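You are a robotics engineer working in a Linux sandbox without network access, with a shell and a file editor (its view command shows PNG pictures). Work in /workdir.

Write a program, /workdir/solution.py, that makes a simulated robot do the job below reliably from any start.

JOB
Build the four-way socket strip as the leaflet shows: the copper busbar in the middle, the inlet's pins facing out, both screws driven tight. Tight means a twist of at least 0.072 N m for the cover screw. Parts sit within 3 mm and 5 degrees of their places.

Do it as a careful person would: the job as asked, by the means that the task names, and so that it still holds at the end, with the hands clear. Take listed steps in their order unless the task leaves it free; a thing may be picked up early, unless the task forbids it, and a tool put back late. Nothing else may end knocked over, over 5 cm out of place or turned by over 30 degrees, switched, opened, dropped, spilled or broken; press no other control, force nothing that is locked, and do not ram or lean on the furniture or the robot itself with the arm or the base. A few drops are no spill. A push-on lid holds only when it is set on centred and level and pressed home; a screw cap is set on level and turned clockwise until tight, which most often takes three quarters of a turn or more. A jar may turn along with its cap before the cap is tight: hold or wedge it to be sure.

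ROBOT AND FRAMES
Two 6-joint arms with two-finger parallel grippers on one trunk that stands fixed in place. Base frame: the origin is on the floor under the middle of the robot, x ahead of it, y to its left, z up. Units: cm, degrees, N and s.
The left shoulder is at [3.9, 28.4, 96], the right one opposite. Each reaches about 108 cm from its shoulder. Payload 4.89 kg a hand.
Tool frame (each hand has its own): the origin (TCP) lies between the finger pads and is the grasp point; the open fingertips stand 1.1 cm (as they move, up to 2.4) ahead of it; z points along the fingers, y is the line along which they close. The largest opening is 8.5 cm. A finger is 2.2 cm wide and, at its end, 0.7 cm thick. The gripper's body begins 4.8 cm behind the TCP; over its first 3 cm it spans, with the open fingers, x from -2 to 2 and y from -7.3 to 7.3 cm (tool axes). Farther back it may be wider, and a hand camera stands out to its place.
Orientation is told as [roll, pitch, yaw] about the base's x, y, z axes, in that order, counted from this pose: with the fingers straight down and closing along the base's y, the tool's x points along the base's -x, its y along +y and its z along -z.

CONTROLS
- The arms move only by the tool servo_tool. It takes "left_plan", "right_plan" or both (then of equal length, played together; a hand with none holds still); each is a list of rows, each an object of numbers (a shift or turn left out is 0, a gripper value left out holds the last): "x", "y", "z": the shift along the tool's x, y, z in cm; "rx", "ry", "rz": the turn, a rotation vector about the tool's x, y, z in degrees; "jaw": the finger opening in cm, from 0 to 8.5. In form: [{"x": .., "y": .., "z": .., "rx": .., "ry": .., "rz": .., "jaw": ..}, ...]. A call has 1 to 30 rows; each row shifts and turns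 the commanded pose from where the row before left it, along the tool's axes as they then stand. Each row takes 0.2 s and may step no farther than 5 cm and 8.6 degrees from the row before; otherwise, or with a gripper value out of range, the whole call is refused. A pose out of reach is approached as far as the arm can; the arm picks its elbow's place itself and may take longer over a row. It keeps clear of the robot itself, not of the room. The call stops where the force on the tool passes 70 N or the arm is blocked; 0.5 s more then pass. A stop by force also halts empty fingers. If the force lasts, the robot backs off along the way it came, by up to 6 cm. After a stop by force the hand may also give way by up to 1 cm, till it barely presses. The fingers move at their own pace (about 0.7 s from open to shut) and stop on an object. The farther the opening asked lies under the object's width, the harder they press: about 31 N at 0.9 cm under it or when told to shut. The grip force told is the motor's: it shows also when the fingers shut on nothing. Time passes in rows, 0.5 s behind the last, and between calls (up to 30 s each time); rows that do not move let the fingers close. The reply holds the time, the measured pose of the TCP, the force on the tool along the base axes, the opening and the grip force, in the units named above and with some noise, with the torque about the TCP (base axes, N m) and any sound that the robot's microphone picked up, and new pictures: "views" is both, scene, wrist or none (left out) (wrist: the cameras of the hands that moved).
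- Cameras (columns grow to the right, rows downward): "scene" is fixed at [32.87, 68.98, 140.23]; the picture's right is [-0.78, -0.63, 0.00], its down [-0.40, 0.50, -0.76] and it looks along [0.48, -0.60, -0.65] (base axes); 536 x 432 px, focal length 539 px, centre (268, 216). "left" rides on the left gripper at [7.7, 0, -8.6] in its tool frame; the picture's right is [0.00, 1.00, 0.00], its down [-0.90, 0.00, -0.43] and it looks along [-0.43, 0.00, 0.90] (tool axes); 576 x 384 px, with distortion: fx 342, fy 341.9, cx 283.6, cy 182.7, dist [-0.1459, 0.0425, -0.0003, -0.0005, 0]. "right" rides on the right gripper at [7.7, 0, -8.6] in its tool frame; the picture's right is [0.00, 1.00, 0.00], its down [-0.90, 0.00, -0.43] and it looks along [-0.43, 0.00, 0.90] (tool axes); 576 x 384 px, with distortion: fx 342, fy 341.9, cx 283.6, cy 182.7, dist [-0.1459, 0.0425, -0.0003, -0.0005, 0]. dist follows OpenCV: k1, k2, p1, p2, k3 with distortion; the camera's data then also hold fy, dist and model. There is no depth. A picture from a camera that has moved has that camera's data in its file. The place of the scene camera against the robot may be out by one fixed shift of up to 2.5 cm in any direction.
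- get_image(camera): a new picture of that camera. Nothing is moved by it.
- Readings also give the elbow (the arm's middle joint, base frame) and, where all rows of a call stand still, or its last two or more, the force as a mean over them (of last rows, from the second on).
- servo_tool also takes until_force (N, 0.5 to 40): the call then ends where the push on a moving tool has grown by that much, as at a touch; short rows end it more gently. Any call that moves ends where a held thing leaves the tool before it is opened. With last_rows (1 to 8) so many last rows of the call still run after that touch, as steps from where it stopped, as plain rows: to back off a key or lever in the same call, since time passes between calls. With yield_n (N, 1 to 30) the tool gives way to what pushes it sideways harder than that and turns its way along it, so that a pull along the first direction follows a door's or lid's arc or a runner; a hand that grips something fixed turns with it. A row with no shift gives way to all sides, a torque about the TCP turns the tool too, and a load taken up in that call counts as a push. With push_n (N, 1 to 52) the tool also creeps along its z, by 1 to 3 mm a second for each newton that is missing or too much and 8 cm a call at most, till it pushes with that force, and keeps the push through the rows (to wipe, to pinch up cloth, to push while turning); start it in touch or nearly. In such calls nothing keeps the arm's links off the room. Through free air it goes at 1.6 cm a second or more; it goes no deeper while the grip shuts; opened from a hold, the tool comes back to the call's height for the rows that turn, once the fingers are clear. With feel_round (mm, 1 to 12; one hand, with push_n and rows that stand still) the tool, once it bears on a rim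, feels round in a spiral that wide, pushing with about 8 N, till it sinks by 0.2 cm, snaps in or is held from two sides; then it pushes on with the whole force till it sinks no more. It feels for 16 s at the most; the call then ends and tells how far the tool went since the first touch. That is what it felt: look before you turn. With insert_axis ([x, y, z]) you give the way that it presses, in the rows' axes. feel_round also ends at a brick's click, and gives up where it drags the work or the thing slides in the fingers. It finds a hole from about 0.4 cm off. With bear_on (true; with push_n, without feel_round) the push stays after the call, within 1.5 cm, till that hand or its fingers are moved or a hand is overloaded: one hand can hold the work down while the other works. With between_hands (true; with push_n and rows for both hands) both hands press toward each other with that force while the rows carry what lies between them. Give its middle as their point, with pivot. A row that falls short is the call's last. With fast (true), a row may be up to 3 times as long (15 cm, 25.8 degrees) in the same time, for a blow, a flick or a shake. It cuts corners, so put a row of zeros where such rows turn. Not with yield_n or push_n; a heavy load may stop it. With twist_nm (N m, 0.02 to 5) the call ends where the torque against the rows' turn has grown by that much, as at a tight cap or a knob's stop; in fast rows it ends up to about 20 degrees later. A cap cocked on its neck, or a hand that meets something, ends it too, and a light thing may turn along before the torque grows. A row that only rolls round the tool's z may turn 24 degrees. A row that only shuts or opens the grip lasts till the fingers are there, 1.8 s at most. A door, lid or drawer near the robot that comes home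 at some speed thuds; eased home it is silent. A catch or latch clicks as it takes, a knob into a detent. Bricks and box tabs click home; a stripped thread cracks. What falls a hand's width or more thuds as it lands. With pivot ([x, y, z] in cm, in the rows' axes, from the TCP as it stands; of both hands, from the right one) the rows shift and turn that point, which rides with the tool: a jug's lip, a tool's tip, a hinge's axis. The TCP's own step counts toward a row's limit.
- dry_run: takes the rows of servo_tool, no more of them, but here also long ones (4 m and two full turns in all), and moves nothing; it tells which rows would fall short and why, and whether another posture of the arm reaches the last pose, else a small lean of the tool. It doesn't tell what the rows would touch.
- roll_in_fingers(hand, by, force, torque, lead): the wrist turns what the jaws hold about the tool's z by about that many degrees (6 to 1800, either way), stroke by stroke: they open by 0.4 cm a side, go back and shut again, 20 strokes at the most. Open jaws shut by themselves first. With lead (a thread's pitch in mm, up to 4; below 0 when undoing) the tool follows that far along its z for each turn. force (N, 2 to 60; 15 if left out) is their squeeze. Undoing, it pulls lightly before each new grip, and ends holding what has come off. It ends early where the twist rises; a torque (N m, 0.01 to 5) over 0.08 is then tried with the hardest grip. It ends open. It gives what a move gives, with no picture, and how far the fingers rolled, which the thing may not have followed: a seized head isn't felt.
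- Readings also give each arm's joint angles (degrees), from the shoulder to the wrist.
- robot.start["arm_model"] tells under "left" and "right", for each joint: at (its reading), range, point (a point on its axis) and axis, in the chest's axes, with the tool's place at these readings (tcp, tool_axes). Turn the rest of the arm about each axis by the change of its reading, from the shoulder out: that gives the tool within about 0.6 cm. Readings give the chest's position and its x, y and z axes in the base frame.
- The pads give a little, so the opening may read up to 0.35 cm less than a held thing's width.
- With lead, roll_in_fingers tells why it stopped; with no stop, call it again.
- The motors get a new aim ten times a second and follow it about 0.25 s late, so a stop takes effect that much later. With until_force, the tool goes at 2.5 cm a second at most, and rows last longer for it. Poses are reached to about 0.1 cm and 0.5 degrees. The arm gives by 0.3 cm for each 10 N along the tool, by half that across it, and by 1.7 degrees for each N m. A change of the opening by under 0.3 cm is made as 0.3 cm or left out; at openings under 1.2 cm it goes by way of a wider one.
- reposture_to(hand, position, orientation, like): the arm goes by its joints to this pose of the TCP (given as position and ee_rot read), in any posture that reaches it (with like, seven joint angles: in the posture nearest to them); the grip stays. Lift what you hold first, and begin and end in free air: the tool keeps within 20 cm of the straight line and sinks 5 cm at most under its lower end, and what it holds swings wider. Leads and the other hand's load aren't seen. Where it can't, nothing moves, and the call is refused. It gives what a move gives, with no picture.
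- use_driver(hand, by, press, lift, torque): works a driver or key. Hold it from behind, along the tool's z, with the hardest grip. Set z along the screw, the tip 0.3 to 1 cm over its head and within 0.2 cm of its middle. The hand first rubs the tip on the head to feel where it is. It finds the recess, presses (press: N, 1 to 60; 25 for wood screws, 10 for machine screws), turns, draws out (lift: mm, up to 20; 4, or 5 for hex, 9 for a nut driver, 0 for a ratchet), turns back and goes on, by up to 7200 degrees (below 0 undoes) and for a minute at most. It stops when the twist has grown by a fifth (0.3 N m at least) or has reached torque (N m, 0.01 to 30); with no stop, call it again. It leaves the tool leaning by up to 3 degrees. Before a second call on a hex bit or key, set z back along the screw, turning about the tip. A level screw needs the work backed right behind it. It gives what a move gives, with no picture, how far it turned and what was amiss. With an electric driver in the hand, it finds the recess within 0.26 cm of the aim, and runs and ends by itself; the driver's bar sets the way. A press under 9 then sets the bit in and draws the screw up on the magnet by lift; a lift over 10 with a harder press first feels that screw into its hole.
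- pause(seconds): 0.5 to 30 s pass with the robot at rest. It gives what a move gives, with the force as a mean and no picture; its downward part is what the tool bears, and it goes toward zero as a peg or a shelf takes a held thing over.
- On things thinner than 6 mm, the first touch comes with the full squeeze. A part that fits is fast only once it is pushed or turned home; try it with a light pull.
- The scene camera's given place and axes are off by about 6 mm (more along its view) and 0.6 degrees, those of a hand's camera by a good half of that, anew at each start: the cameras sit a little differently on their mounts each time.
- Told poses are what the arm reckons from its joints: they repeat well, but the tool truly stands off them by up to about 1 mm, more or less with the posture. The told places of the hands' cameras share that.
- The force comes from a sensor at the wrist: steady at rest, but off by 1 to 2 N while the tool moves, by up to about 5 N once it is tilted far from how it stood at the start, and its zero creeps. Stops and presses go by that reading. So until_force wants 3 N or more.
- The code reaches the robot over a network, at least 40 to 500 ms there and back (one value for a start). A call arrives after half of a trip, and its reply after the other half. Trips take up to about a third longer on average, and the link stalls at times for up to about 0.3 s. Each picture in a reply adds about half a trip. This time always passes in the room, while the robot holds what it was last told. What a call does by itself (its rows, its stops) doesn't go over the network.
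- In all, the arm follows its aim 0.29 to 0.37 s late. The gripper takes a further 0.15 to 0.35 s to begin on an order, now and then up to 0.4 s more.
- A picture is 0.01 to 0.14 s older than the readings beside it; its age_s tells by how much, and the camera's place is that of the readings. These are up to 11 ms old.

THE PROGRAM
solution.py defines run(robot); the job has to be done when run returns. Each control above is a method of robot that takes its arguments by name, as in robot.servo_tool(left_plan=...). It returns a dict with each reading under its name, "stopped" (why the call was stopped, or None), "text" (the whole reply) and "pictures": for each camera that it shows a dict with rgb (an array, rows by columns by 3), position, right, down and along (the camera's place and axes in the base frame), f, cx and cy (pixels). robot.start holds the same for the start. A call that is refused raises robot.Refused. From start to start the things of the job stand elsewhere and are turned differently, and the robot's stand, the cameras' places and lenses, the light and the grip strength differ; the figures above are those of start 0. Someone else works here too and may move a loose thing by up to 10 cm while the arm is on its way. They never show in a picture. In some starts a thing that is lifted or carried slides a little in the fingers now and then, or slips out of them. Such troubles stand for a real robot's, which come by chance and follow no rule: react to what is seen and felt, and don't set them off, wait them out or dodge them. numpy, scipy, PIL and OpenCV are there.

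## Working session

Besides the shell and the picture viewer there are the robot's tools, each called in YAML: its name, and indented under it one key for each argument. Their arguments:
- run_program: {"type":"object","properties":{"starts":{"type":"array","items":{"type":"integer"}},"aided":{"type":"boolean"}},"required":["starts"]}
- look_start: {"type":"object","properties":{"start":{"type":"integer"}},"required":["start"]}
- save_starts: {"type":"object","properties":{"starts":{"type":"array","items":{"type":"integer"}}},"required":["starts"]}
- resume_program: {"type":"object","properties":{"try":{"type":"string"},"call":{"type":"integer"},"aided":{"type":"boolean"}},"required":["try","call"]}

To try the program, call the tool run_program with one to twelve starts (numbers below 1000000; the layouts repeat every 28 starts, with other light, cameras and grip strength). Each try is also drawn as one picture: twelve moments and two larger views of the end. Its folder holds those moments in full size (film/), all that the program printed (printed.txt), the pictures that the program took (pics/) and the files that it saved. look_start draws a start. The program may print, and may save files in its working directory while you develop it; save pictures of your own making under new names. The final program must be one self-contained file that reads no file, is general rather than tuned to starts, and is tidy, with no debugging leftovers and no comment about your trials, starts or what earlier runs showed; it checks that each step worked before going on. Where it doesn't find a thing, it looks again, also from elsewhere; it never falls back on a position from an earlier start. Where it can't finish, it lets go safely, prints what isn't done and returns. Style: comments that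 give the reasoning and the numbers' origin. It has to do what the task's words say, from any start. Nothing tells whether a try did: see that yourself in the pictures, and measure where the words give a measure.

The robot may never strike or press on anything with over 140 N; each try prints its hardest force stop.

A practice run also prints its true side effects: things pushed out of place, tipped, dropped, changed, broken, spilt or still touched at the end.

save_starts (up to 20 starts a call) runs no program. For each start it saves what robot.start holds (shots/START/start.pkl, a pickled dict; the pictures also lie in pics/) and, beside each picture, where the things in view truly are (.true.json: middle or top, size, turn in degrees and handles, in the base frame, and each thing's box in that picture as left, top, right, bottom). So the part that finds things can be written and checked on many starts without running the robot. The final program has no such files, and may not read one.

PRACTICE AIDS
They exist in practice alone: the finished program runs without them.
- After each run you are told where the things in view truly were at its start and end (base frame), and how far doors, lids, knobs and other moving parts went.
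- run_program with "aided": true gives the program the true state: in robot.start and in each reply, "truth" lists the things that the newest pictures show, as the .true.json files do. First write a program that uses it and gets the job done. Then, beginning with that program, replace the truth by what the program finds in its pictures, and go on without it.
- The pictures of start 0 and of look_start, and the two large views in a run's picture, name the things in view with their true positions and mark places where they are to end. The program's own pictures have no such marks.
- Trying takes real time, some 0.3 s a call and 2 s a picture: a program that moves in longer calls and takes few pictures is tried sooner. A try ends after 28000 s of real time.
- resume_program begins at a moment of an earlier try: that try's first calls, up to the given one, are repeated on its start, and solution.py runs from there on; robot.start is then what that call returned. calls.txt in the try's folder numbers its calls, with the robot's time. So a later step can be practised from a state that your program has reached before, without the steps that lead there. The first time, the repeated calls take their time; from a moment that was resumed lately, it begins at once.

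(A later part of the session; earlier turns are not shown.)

```bash
cd /workdir && ls && cat src/10_geometry.py src/20_shapes.py
```

```text
dev
pics
runs
shots
solution.py
src
start0
survey
tmp
tools_montage.py
import itertools
import math

import cv2
import numpy as np
from scipy import ndimage
from scipy.spatial import ConvexHull
from scipy.spatial.transform import Rotation

# ---------------------------------------------------------------------------------------------
# Poses: 4 x 4 matrices, lengths in cm, angles in degrees
# ---------------------------------------------------------------------------------------------

AXES = X, Y, UP = np.eye(3)
FINGERS_DOWN = np.diag([-1.0, 1.0, -1.0, 1.0])  # the tool's axes at roll = pitch = yaw = 0


def pose(shift=(0, 0, 0), turn=(0, 0, 0)):
    """The pose with this origin and this rotation vector."""
    T = np.eye(4)
    T[:3, :3] = cv2.Rodrigues(np.radians(np.array(turn, float)))[0]
    T[:3, 3] = shift
    return T


def flat(x, y, z, yaw=0.0):
    return pose((x, y, z), (0, 0, yaw))


def framed(x, y, z, origin):
    """The pose with these axes, made exactly square."""
    T = pose(origin)
    left, _, right = np.linalg.svd(np.c_[x, y, z])
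    T[:3, :3] = left @ right
    return T


def inverse(T):
    undone = np.eye(4)
    undone[:3, :3] = T[:3, :3].T
    undone[:3, 3] = -T[:3, :3].T @ T[:3, 3]
    return undone


def apply(T, points):
    return np.asarray(points, float) @ T[:3, :3].T + T[:3, 3]


def shifted(T, by):
    """T moved along the axes of the frame that it is given in."""
    return pose(by) @ T


def raised(T, by):
    return shifted(T, by * UP)


def turned(T, turn, about):
    """T turned by a rotation vector about a point, both in the frame that it is given in."""
    return pose(about, turn) @ pose(-np.asarray(about)) @ T


def rotvec(T):
    return Rotation.from_matrix(T[:3, :3]).as_rotvec(degrees=True)


def yaw_of(T):
    return math.degrees(math.atan2(T[1, 0], T[0, 0]))


def wrap(angle, period=360.0):
    return (angle + period / 2) % period - period / 2


def length(v):
    return np.linalg.norm(v, axis=-1)


def unit(v):
    v = np.asarray(v, float)
    return v / np.maximum(length(v), 1e-9)[..., None]


def angle_between(a, b):
    return math.degrees(math.acos(np.clip(unit(a) @ unit(b), -1, 1)))


def turn_between(a, b):
    """The shortest rotation vector that takes direction a to direction b."""
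    axis = np.cross(a, b)
    return angle_between(a, b) * (unit(axis) if length(axis) > 1e-6 else X)


# ---------------------------------------------------------------------------------------------
# Colours
# ---------------------------------------------------------------------------------------------

# A colour is told relative to the bench's green mat around it, which cancels the light and the
# camera's cast: (log red/green, log blue/green, log brightness). Each paint is a line through
# this space, measured from faces in shadow to faces in glare, and a tolerance of its hue.
PAINTS = {
    "mat": (0.07, [(0, 0, -0.7), (0, 0, 0.1), (0.04, 0.02, 0.3)]),
    "black": (0.09, [(0.07, 0.05, -1.9), (0.1, 0.05, -1.1), (0.35, 0.16, -0.9), (0.35, 0.16, -0.1)]),
    "grey": (0.06, [(0.25, 0.15, -0.7), (0.31, 0.2, -0.2), (0.32, 0.18, 0.6)]),
    "white": (0.07, [(0.22, 0.12, -0.1), (0.33, 0.16, 0.6), (0.33, 0.14, 1.2)]),
    "steel": (0.07, [(0.2, 0.09, -0.5), (0.25, 0.12, 0.2), (0.33, 0.15, 0.8)]),
    "cream": (0.06, [(0.3, -0.05, -0.3), (0.35, -0.03, 0.2), (0.44, 0.01, 0.65), (0.41, 0.03, 1.0)]),
    "brass": (0.11, [(0.85, -1.15, -1.1), (0.75, -0.75, -0.7), (0.35, -0.65, -0.6), (0.55, -0.45, 0.2),
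                     (0.4, -0.27, 0.8)]),
    "copper": (0.10, [(1.2, -0.6, -1.1), (0.68, -0.43, -0.9), (0.95, -0.3, -0.1), (0.72, -0.15, 0.3),
                      (0.6, -0.12, 0.7)]),
    "wood": (0.10, [(0.6, -0.5, -1.5), (0.95, -0.3, -0.7), (0.75, -0.14, -0.2), (0.62, -0.04, 0.05)]),
    "red": (0.15, [(1.9, 0, -1.4), (1.4, -0.04, -0.8), (1.8, 0.05, -0.2), (1.3, 0.11, 0.25), (1.0, 0.1, 0.45)]),
    "orange": (0.12, [(1.0, -1.4, -0.6), (0.91, -1.15, 0.15), (0.85, -0.7, 0.45), (0.75, -0.42, 0.65)]),
    "yellow": (0.15, [(0.62, -2.0, -0.9), (0.62, -1.7, -0.1), (0.55, -0.7, 0.55)]),
    "blue": (0.14, [(-0.45, 0.62, -1.1), (-0.45, 0.65, -0.5), (-0.2, 0.62, 0.15), (0, 0.52, 0.5)]),
    "green": (0.12, [(-0.95, -0.53, -1.1), (-0.85, -0.52, -0.55), (-0.5, -0.38, -0.05), (-0.3, -0.25, 0.2)]),
}
PAINT_NUMBER = {name: number for number, name in enumerate(PAINTS)}
COLOUR_LOW, COLOUR_STEP, COLOUR_CELLS = np.array([-1.3, -2.2, -2.0]), np.array([0.04, 0.04, 0.1]), (88, 80, 34)


def paint_table():
    """How well each cell of the colour space goes with each paint, from 0 to 1."""
    cells = COLOUR_LOW + COLOUR_STEP * np.indices(COLOUR_CELLS).reshape(3, -1).T
    table = []
    for hue_tolerance, line in PAINTS.values():
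        scale = 1 / np.array([hue_tolerance, hue_tolerance, 0.15])
        nearest = np.inf
        for a, b in zip(line * scale, line[1:] * scale):
            along = np.clip((cells * scale - a) @ (b - a) / length(b - a) ** 2, 0, 1)
            nearest = np.minimum(nearest, length(cells * scale - a - along[:, None] * (b - a)))
        table.append(1 / (1 + (nearest / 1.6) ** 4))
    return np.array(table, np.float32)


PAINT_TABLE = paint_table()


# ---------------------------------------------------------------------------------------------
# Shapes, built of upright prisms
# ---------------------------------------------------------------------------------------------


def oblong(sx, sy, x=0.0, y=0.0):
    return np.array([[-sx, -sy], [sx, -sy], [sx, sy], [-sx, sy]]) / 2 + (x, y)


def disc(diameter, x=0.0, y=0.0, corners=20):
    angle = np.arange(corners) * 2 * np.pi / corners
    return diameter / 2 * np.c_[np.cos(angle), np.sin(angle)] + (x, y)


def sides(outline):
    """Start, end and outward normal of each side of an anticlockwise outline."""
    ends = np.roll(outline, -1, axis=0)
    along = unit(ends - outline)
    return list(zip(outline, ends, np.c_[along[:, 1], -along[:, 0], np.zeros(len(along))]))


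class Solid:
    """A body of prisms, each (outline, height of foot, height of top, ...)."""

    def __init__(self, prisms):
        self.planes, self.corners = [], []
        for outline, foot, top, *_ in prisms:
            normals = np.array([normal for _, _, normal in sides(outline)])
            self.planes.append((np.vstack([normals, UP, -UP]),
                                np.r_[(normals[:, :2] * outline).sum(1), top, -foot]))
            self.corners.append(np.array([[*corner, z] for z in (foot, top) for corner in outline]))
        self.hull = np.vstack(self.corners)
        self.middle = (self.hull.min(0) + self.hull.max(0)) / 2
        self.radius = length(self.hull - self.middle).max()

    def contains(self, points):
        return np.any([(points @ normals.T < offsets).all(1) for normals, offsets in self.planes], axis=0)

    def hides(self, points, eye):
        """Which lines of sight from `points` to `eye` pass through the body."""
        hidden = np.zeros(len(points), bool)
        sight = unit(eye - points)
        near = np.flatnonzero(length(np.cross(self.middle - points, sight)) < self.radius)
        for normals, offsets in self.planes if len(near) else ():
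            gap = offsets - 0.02 - points[near] @ normals.T
            rate = (eye - points[near]) @ normals.T + 1e-12
            enter = np.where(rate < 0, gap / rate, 0).max(1)
            leave = np.where(rate > 0, gap / rate, 1).min(1)
            hidden[near] |= np.maximum(enter, 0) < np.minimum(leave, 1)
        return hidden


class Shape(Solid):
    """A painted body with points along its edges. A hole is (outline, height of its rim)."""

    SPACING = 0.1

    def __init__(self, prisms, holes=()):
        super().__init__(prisms)
        edges = []
        for outline, foot, top, paint in prisms:
            walls = sides(outline)
            for k, (a, b, out) in enumerate(walls):
                edges += self._edge([*a, top], [*b, top], out, UP, paint)
                edges += self._edge([*a, foot], [*b, foot], out, -UP, paint)
                edges += self._edge([*a, foot], [*a, top], out, walls[k - 1][2], paint, smooth=len(walls) > 8)
        for outline, rim in holes:
            for a, b, out in sides(outline):
                edges += self._edge([*a, rim], [*b, rim], UP, UP, prisms[0][3], brighter=out)
        edges = np.array(edges)
        points, _, face1, face2 = np.split(edges[:, :12], 4, axis=1)
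        # Where two prisms join, an edge of one is no edge of the whole.
        edges = edges[~self.contains(points + 0.02 * face1 - 0.01 * face2)
                      & ~self.contains(points + 0.02 * face2 - 0.01 * face1)]
        self.points, self.tangents, self.face1, self.face2, self.brighter = np.split(edges[:, :15], 5, axis=1)
        self.smooth, self.paint = edges[:, 15] > 0, edges[:, 16].astype(int)
        self.rank = np.arange(len(edges)) * 0.618034 % 1  # thins the points out evenly from afar

    def _edge(self, a, b, face1, face2, paint, smooth=False, brighter=(0, 0, 0)):
        a, b = np.array(a, float), np.array(b, float)
        count = max(1, round(length(b - a) / self.SPACING))
        rest = np.r_[unit(b - a), face1, face2, brighter, smooth, PAINT_NUMBER[paint]]
        return [np.r_[a + (k + 0.5) / count * (b - a), rest] for k in range(count)]

    def facing(self, eye, share):
        """That share of the edge points which face `eye`, and which of them lie on an outline."""
        sight = eye - self.points
        front1, front2 = (sight * self.face1).sum(1) > 0, (sight * self.face2).sum(1) > 0
        outline = front1 != front2
        index = np.flatnonzero(np.where(self.smooth, outline, front1 | front2) & (self.rank < share))
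        index = index[~self.hides(self.points[index], eye)]
        return index, outline[index]
```

```bash
cd /workdir && cat src/30_kinds.py src/40_views.py
```

```text
# ---------------------------------------------------------------------------------------------
# The things of the job. Sizes were measured in close-up pictures; the origin is the middle of
# the foot, and x runs along the strip, away from the inlet.
# ---------------------------------------------------------------------------------------------


class Kind(Shape):
    """A sort of thing.

    period:  the turn about its z after which it is the same again
    tipped:  the sides on which it may come to lie besides its foot
    handles: where it may be gripped, each (middle, size, axes along which the fingers close);
             by default its first prism, either way
    """

    def __init__(self, name, prisms, holes=(), period=180, tipped=(), handles=None):
        super().__init__(prisms, holes)
        self.name, self.period, self.paints = name, period, sorted({PAINT_NUMBER[p[3]] for p in prisms})
        low, high = self.corners[0].min(0), self.corners[0].max(0)
        self.handles = handles or [((low + high) / 2, high - low, (0, 1))]
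        self.rests = [np.eye(4)] + [self._resting_on(side) for side in tipped]

    def _resting_on(self, side):
        """Its pose over the origin when it lies on the stable face nearest to that side."""
        faces = ConvexHull(self.hull).equations
        depth = faces[:, :3] @ self.middle + faces[:, 3]
        under = self.middle - depth[:, None] * faces[:, :3]
        stable = faces[(under @ faces[:, :3].T + faces[:, 3] < 0.02).all(1), :3]
        T = pose(turn=turn_between(stable[np.argmax(stable @ side)], -UP))
        return shifted(T, -np.r_[apply(T, self.middle)[:2], apply(T, self.hull)[:, 2].min()])


SOCKETS = (-1.8, 2.6, 7.0, 11.4)
SCREW_HOLES = (-6.2, 14.8)
PLATE_TOP, POCKET_FLOOR, RECESS_FLOOR, BLOCK_TOP = 1.0, 0.4, 2.0, 5.2
ANY_SIDE = (X, Y, UP)

BASE = Kind(
    "base", [(oblong(32, 5.4), 0, PLATE_TOP, "grey")] + [(disc(1.2, x), PLATE_TOP, 3.4, "grey") for x in SCREW_HOLES],
    [(outline, PLATE_TOP) for outline in
     [oblong(1.66, 2.86, -15), oblong(1.46, 1.26, -12.2, 1.3), oblong(1.46, 1.66, -12.2, -1.3),
      oblong(2.26, 3.06, -9.2), disc(1.26, -6.2, -1.7)]
     + [oblong(14.26, 0.66, 4.8, y) for y in (-1.4, 0, 1.4)]
     + [oblong(3.06, 0.36, x, y) for x in SOCKETS for y in (-2.2, 2.2)]]
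    + [(disc(0.44, x), 3.4) for x in SCREW_HOLES],
    period=360, handles=[((x, 0, 0.5), (3, 5.4, 1), (1,)) for x in (0, -3, 3)])
COPPER, BRASS = [Kind(
    f"{metal} busbar",
    [(oblong(14.2, 0.22), 0, 1.6, metal)] + [(oblong(1, 0.6, x), 0, 1.6, metal) for x in (-6.6, -2.2, 2.2, 6.6)],
    tipped=(Y,), handles=[((x, 0, 0.8), (2.4, 0.22, 1.6), (1, 2)) for x in (0, -4.4, 4.4)])
    for metal in ("copper", "brass")]
INSERT = Kind(
    "insert", [(oblong(4, 4.7), 1.8, 2.3, "black")] + [(oblong(3, 0.3, 0, y), 0, 1.8, "black") for y in (-2.2, 2.2)],
    [(oblong(2.66, 3.06), 2.3)] + [(oblong(0.7, 0.22, 0, y), RECESS_FLOOR) for y in (-1.1, 0, 1.1)],
    tipped=ANY_SIDE, handles=[((0, 0, 1.15), (3, 4.7, 2.3), (1,)), ((0, 0, 2.05), (4, 4.7, 0.5), (0,))])
SHUTTER = Kind("shutter", [(oblong(2.6, 3), 0, 0.9, "red")], tipped=(X, Y))
SURGE_BLOCK = Kind("surge block", [(oblong(1.4, 1.2), 0, 2.2, "blue")], tipped=(X, Y))
CUTOUT = Kind("cutout", [(oblong(1.4, 1.6), 0, 2.6, "cream"), (disc(0.7), 2.6, 3.7, "red")], tipped=(X, Y))
LENS = Kind("pilot lens", [(disc(1.2), 0, 2.3, "green"), (disc(0.76), 2.3, 3.5, "green")], period=30, tipped=(X,))
ROCKER = Kind("rocker", [(oblong(2.2, 3), 0, 3.1, "black"), (oblong(1.7, 2.5), 3.1, 3.8, "orange")], tipped=ANY_SIDE)
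INLET = Kind(  # its pins are on the -x face, and its three brass tabs on top lie toward +x
    "inlet", [(oblong(1.6, 2.8), 0, 2.4, "black")] + [(oblong(0.5, 0.2, 0.35, y), 2.4, 2.45, "brass")
                                                     for y in (-0.75, 0, 0.75)],
    period=360, tipped=(X, -X, Y, -Y, UP))
COVER = Kind(
    "cover", [(oblong(32.4, 5.8), 0, 2.95, "white")],
    [(outline, 2.95) for outline in
     [oblong(2.3, 3.08, -9.2), disc(0.86, -12.2, -1.3), disc(0.92, -6.2, -1.7)] + [disc(0.5, x) for x in SCREW_HOLES]
     + [oblong(0.75, 0.26, x, y) for x in SOCKETS for y in (-1.1, 0, 1.1)]],
    period=360, tipped=(Y, -Y, UP), handles=[((x, 0, 1.5), (3, 5.8, 2.9), (1,)) for x in (0, -5, 5, -10, 10)])
SCREW = Kind("screw", [(disc(0.68), 1.9, 2.27, "steel"), (disc(0.35), 0, 1.9, "steel")], period=30, tipped=(X,))
DRIVER = Kind(  # the origin is its tip
    "screwdriver", [(disc(2.56, corners=6), 8.7, 14.1, "yellow"), (disc(1.9), 6.9, 8.1, "black"),
                    (disc(0.5), 0.3, 6.9, "steel")],
    period=60, tipped=(Y,), handles=[((0, 0, 11.6), (2.2, 2.22, 5.4), (1,))])
DRIVER_BLOCK = Kind("screwdriver's block", [(oblong(6.8, 6.8), 0, BLOCK_TOP, "wood")], [(disc(0.56), BLOCK_TOP)],
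                    period=90)
SCREW_BLOCK = Kind("screw block", [(oblong(9, 5), 0, 1.2, "wood")], [(disc(0.45, x), 1.2) for x in (-2.25, 2.25)])
RACK = Kind("busbar rack", [(oblong(16.6, 10.4), 0, 1.0, "wood")])


# ---------------------------------------------------------------------------------------------
# Seeing: models are laid over the hand cameras' pictures and pulled onto the edges there
# ---------------------------------------------------------------------------------------------

# Spreads (shifts, then turns) by which a fit may move a thing.
ON_BENCH = (1, 1, 0.01, 0.01, 0.01, 20)
ANY_HEIGHT = (1, 1, 0.5, 0.01, 0.01, 20)
ANY_POSE = (1, 1, 1, 15, 15, 20)


def tip_reach(opening):
    """How far the fingertips stand ahead of the TCP; they swing on links 5.7 cm long."""
    return 2.4 - 5.7 + math.sqrt(5.7 ** 2 - ((opening - 1.3) / 2) ** 2)


def finger_boxes(opening, margin=0.0):
    """Pads, their backings, knuckles and links in the tool frame, as the other hand sees them."""
    tip = tip_reach(opening)
    boxes = [(2.2, 0, 0.7, 3.75, 0), (1.6, 0.7, 1.35, 3.75, 0.55), (3, 0, 3.3, 6, 3.7), (4, 1, 3.9, 11, 5.6)]
    return [(oblong(width + 2 * margin, outer - inner + 2 * margin, 0, side * (opening + inner + outer) / 2),
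             tip - back - margin, tip - front + margin)
            for width, inner, outer, back, front in boxes for side in (-1, 1)]


class View:
    """A picture of a hand's camera."""

    def __init__(self, picture, hand):
        self.picture, self.hand = picture, hand
        self.told = framed(picture["right"], picture["down"], picture["along"], picture["position"])
        self.tool = self.told @ inverse(hand.told_mount)
        self.fingers = Solid(finger_boxes(hand.opening, 0.15) + [(oblong(4.4, 9), -9, -4.4)])
        self.image = cv2.GaussianBlur(picture["rgb"].astype(np.float32), (0, 0), 0.7)
        self.height, self.width = self.image.shape[:2]
        self.colours = self._colour_cells()

    def _colour_cells(self):
        red, green, blue = np.moveaxis(np.log(self.image + 8), 2, 0)
        colour = np.dstack([red - green, blue - green, (red + green + blue) / 3])
        mat = (colour[..., 0] < -0.2) & (colour[..., 1] < 0.1) & (green > 3.6)
        usual = np.median(colour[mat], axis=0) if mat.sum() > 500 else np.array([-0.35, -0.14, 4.5])
        mat &= (np.abs(colour - usual) < (0.15, 0.1, 0.8)).all(2)
        # Shadows and glare change slowly over the bench, so the mat's brightness is taken locally.
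        sums = cv2.blur(np.dstack([mat * (colour[..., 2] - usual[2]), mat]), (121, 121))
        colour -= usual
        colour[..., 2] -= sums[..., 0] / (sums[..., 1] + 0.02)
        cell = np.round((colour - COLOUR_LOW) / COLOUR_STEP).astype(int)
        return np.ravel_multi_index(np.moveaxis(cell, 2, 0), COLOUR_CELLS, mode="clip").astype(np.int32)

    @property
    def camera(self):
        return self.told @ self.hand.mount_error

    def pixels(self, points):
        seen = apply(inverse(self.camera), points)
        x, y = np.moveaxis(seen[..., :2] / np.maximum(seen[..., 2:], 0.1), -1, 0)
        k1, k2, p1, p2, k3 = self.picture["dist"]
        r = np.minimum(x * x + y * y, 2.0)  # the lens model only holds as far as the corners
        radial = 1 + r * (k1 + r * (k2 + r * k3))
        u = x * radial + 2 * p1 * x * y + p2 * (r + 2 * x * x)
        v = y * radial + 2 * p2 * x * y + p1 * (r + 2 * y * y)
        return np.stack([self.picture["f"] * u + self.picture["cx"], self.picture["fy"] * v + self.picture["cy"]], -1)

    def shows(self, points, others=()):
        """Which points lie in the picture with neither the fingers nor `others` in front."""
        pixels = self.pixels(points)
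        shown = ((pixels > 4) & (pixels < (self.width - 5, self.height - 5))).all(1)
        for solid, T in [(self.fingers, self.tool), *others]:
            back = inverse(T)
            shown[shown] = ~solid.hides(apply(back, points[shown]), apply(back, self.camera[:3, 3]))
        return shown

    def paint_at(self, pixels, paint):
        u, v = np.moveaxis(np.round(pixels).astype(int), -1, 0)
        return PAINT_TABLE[paint, self.colours[np.clip(v, 0, self.height - 1), np.clip(u, 0, self.width - 1)]]


class Edges:
    """The edge points of a shape that one view shows, about three pixels apart."""

    def __init__(self, view, shape, T, others=()):
        self.view, self.shape = view, shape
        eye = apply(inverse(T), view.camera[:3, 3])
        self.pixels_per_cm = view.picture["f"] / length(eye - shape.middle)
        index, outline = shape.facing(eye, self.pixels_per_cm * shape.SPACING / 2.5)
        shown = view.shows(apply(T, shape.points[index]), others)
        self.index, self.outline = index[shown], outline[shown]

    def match(self, T, reach, by_paint=False):
        """Seeks each point's edge up to `reach` pixels across it.

        By paint, only the outline is sought, as the place where the thing's colour ends: that is
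        coarse, but is not led astray by other edges. Returns the points, the pixels that each moves
        across its edge per cm of shift, the pixels that it has to move, and how sure that is.
        """
        view, shape, index = self.view, self.shape, self.index
        points = apply(T, shape.points[index])
        at = view.pixels(points)
        rates = np.stack([view.pixels(points + 0.01 * axis) - at for axis in AXES], -1) / 0.01 @ T[:3, :3]
        along = unit(np.einsum("npk,nk->np", rates, shape.tangents[index]))
        across = np.c_[-along[:, 1], along[:, 0]]
        rate = np.einsum("npk,np->nk", rates, across)
        outward = np.where(self.outline[:, None], (shape.face1 + shape.face2)[index], shape.brighter[index])
        side = np.sign((rate * outward).sum(1))[:, None]
        steps = np.arange(-reach - 1, reach + 1.1, 0.5)
        lines = at[:, None] + steps[:, None] * across[:, None]
        lines = np.stack([lines + k * along[:, None] for k in (-1, 0, 1)]).astype(np.float32)
        paint = shape.paint[index, None]
        self.painted = view.paint_at(at[:, None] - side[..., None] * across[:, None] * [[0.8], [1.6], [2.6]], paint).max(1)
        if by_paint:
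            profile = ndimage.gaussian_filter1d(view.paint_at(lines, paint).mean(0), 1.5, axis=1)
            slope = np.maximum(-side * (profile[:, 2:] - profile[:, :-2]), 0) * self.outline[:, None] * 50
        else:
            profile = sum(cv2.remap(view.image, line, None, cv2.INTER_CUBIC) for line in lines) / 3
            change = profile[:, 2:] - profile[:, :-2]
            hole = (side != 0) & ~self.outline[:, None]  # a hole is darker than its rim
            slope = np.where(hole, np.maximum(side * change.sum(2) / math.sqrt(3), 0), length(change))
        before, slope, after, steps = slope[:, :-2], slope[:, 1:-1], slope[:, 2:], steps[2:-2]
        peak = (slope >= before) & (slope > after)
        best = np.arange(len(index)), np.argmax(peak * np.sqrt(slope) * np.exp(-0.5 * (steps / reach) ** 2), axis=1)
        between = 0.5 * (before - after)[best] / np.minimum((before - 2 * slope + after)[best], -1e-6)
        sure = peak[best] * np.clip((slope[best] - 2) / 8, 0, 1)  # the grain makes slopes of about 2
        return points, rate @ T[:3, :3].T, steps[best[1]] + 0.5 * np.clip(between, -1, 1), sure


def pose_rates(points, rate, frame):
    """Pixels per cm and per degree when the points shift and turn in the given frame."""
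    turn = np.radians(np.cross(points - frame[:3, 3], rate))
    return np.hstack([rate @ frame[:3, :3], turn @ frame[:3, :3]])


def robust_step(rates, misses, sure, reach, spread, so_far):
    """Least squares that discounts stray edges and holds the sum of the steps to `spread`."""
    stiffness = 1 / np.square(spread)
    step = np.zeros(len(spread))
    for _ in range(5):
        weight = sure / (1 + ((misses - rates @ step) / (0.25 * reach)) ** 2)
        step = np.linalg.solve(rates.T @ (rates * weight[:, None]) + np.diag(stiffness),
                               rates.T @ (weight * misses) - stiffness * so_far)
    return step


def fit(shape, T, views, spread=ON_BENCH, others=(), doubt=0.0, axes=np.eye(4)):
    """The pose near T in which the shape lies on the pictures' edges, and how well, from 0 to 1.

    `doubt` is how many cm T may be off; `spread` is told along `axes`.
    """
    rounds = [(doubt * share, True) for share in (1, 1, 0.6, 0.4) if doubt]
    rounds += [(0.15, False), (0.1, False), (0, False), (0, False)]
    so_far, edges = np.zeros(6), []
    for number, (slack, by_paint) in enumerate(rounds):
        if number % 2 == 0:
            edges = [e for e in (Edges(view, shape, T, others) for view in views) if len(e.index) > 8]
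        if not edges:
            return T, 0.0
        reach = max(2, min(25, round(slack * max(e.pixels_per_cm for e in edges))))
        points, rate, misses, sure = map(np.concatenate, zip(*[e.match(T, reach, by_paint) for e in edges]))
        frame = shifted(axes, apply(T, shape.middle) - axes[:3, 3])
        step = robust_step(pose_rates(points, rate, frame), misses, sure, reach, spread, so_far)
        T = frame @ pose(step[:3], step[3:]) @ inverse(frame) @ T
        so_far += step
    outline = np.concatenate([e.outline for e in edges])
    found = sure / (1 + (misses / 0.9) ** 4)
    painted = np.concatenate([e.painted for e in edges])
    return T, float(np.average(np.where(outline, found * painted, found), weights=np.where(outline, 1, 0.5)))


def top_view(views, points, paints):
    """For a grid of points, the least and the greatest sign of these paints in any view."""
    flat_points = points.reshape(-1, 3)
    signs = np.full((len(views), len(flat_points)), np.nan, np.float32)
    for sign, view in zip(signs, views):
        shown = view.shows(flat_points)
        pixels = view.pixels(flat_points[shown])
        sign[shown] = np.max([view.paint_at(pixels, paint) for paint in paints], axis=0)
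    return signs.reshape(-1, *points.shape[:-1])


def likely_places(kind, rest, views, area, floor, count):
    """Poses at which the bench, seen from above, shows a patch of that kind's size and colour."""
    corners = apply(rest, kind.hull)
    size = np.ptp(corners, axis=0)
    cell = 0.2 if size[:2].min() < 1.5 else 0.3 if size[:2].min() < 5 else 0.5
    grid = np.stack(np.meshgrid(np.arange(*area[0], cell), np.arange(*area[1], cell), indexing="ij"), -1)
    level = apply(rest, kind.corners[0])[:, 2].max()
    points = np.dstack([grid, floor(grid) + level - 0.1])
    signs = top_view(views, points, kind.paints)
    seen = np.isfinite(signs).sum(0)
    patch = (np.nansum(signs, 0) / np.maximum(seen, 1) + np.nan_to_num(np.fmin.reduce(signs))).astype(np.float32) / 2
    half = int(length(size[:2]) / 2 / cell) + 4
    offsets = cell * np.stack(np.mgrid[-half:half + 1, -half:half + 1], -1)
    yaws = np.linspace(0, 180, max(6, int(3 * size[:2].max())), endpoint=False)
    answers = []
    for yaw in yaws:
        outside = (np.abs(offsets @ flat(0, 0, 0, yaw)[:2, :2]) - size[:2] / 2).max(2) / cell
        inner, rim = np.clip(0.5 - outside, 0, 1), (outside > 1) & (outside < 3.5)
        answers.append(cv2.filter2D(patch, -1, inner / inner.sum() - 0.7 * rim / rim.sum()))
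    answer = np.max(answers, 0)
    peaks = np.argwhere((answer == ndimage.maximum_filter(answer, int(1.5 / cell) | 1)) & (answer > 0.1))
    peaks = sorted(map(tuple, peaks), key=lambda peak: -answer[peak])[:count]
    return [flat(*grid[peak], floor(grid[peak]), yaws[np.argmax([a[peak] for a in answers])]) for peak in peaks]


def search(kind, rests, views, area, floor, count, others=(), spread=ON_BENCH):
    """The best fit at each likely place, as (quality, pose), best first."""
    fits = []
    for rest in rests:
        size = np.ptp(apply(rest, kind.hull), axis=0)[:2]
        period = kind.period if rest is kind.rests[0] else 360
        step = 180 if size.max() > 1.7 * size.min() else 45
        for place in likely_places(kind, rest, views, area, floor, count):
            near = sorted((view for view in views if view.shows(apply(place, [UP]))[0]),
                          key=lambda view: length(view.camera[:3, 3] - place[:3, 3]))[:3]
            fits += [fit(kind, place @ flat(0, 0, 0, yaw) @ rest, near, spread, others, doubt=0.8)[::-1]
                     for yaw in range(0, period, step)]
    best = []
    for quality, T in sorted(fits, key=lambda found: -found[0]):
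        if not any(overlap(kind, T, kind, other) for _, other in best):
            best.append((quality, T))
    return best


def overlap(kind, T, other_kind, other_T):
    """Do two things claim the same patch of the bench?"""
    a, b = (cv2.convexHull(apply(P, k.hull)[:, :2].astype(np.float32)) for k, P in ((kind, T), (other_kind, other_T)))
    return cv2.intersectConvexConvex(a, b)[0] > 0.25 * min(cv2.contourArea(a), cv2.contourArea(b))
```

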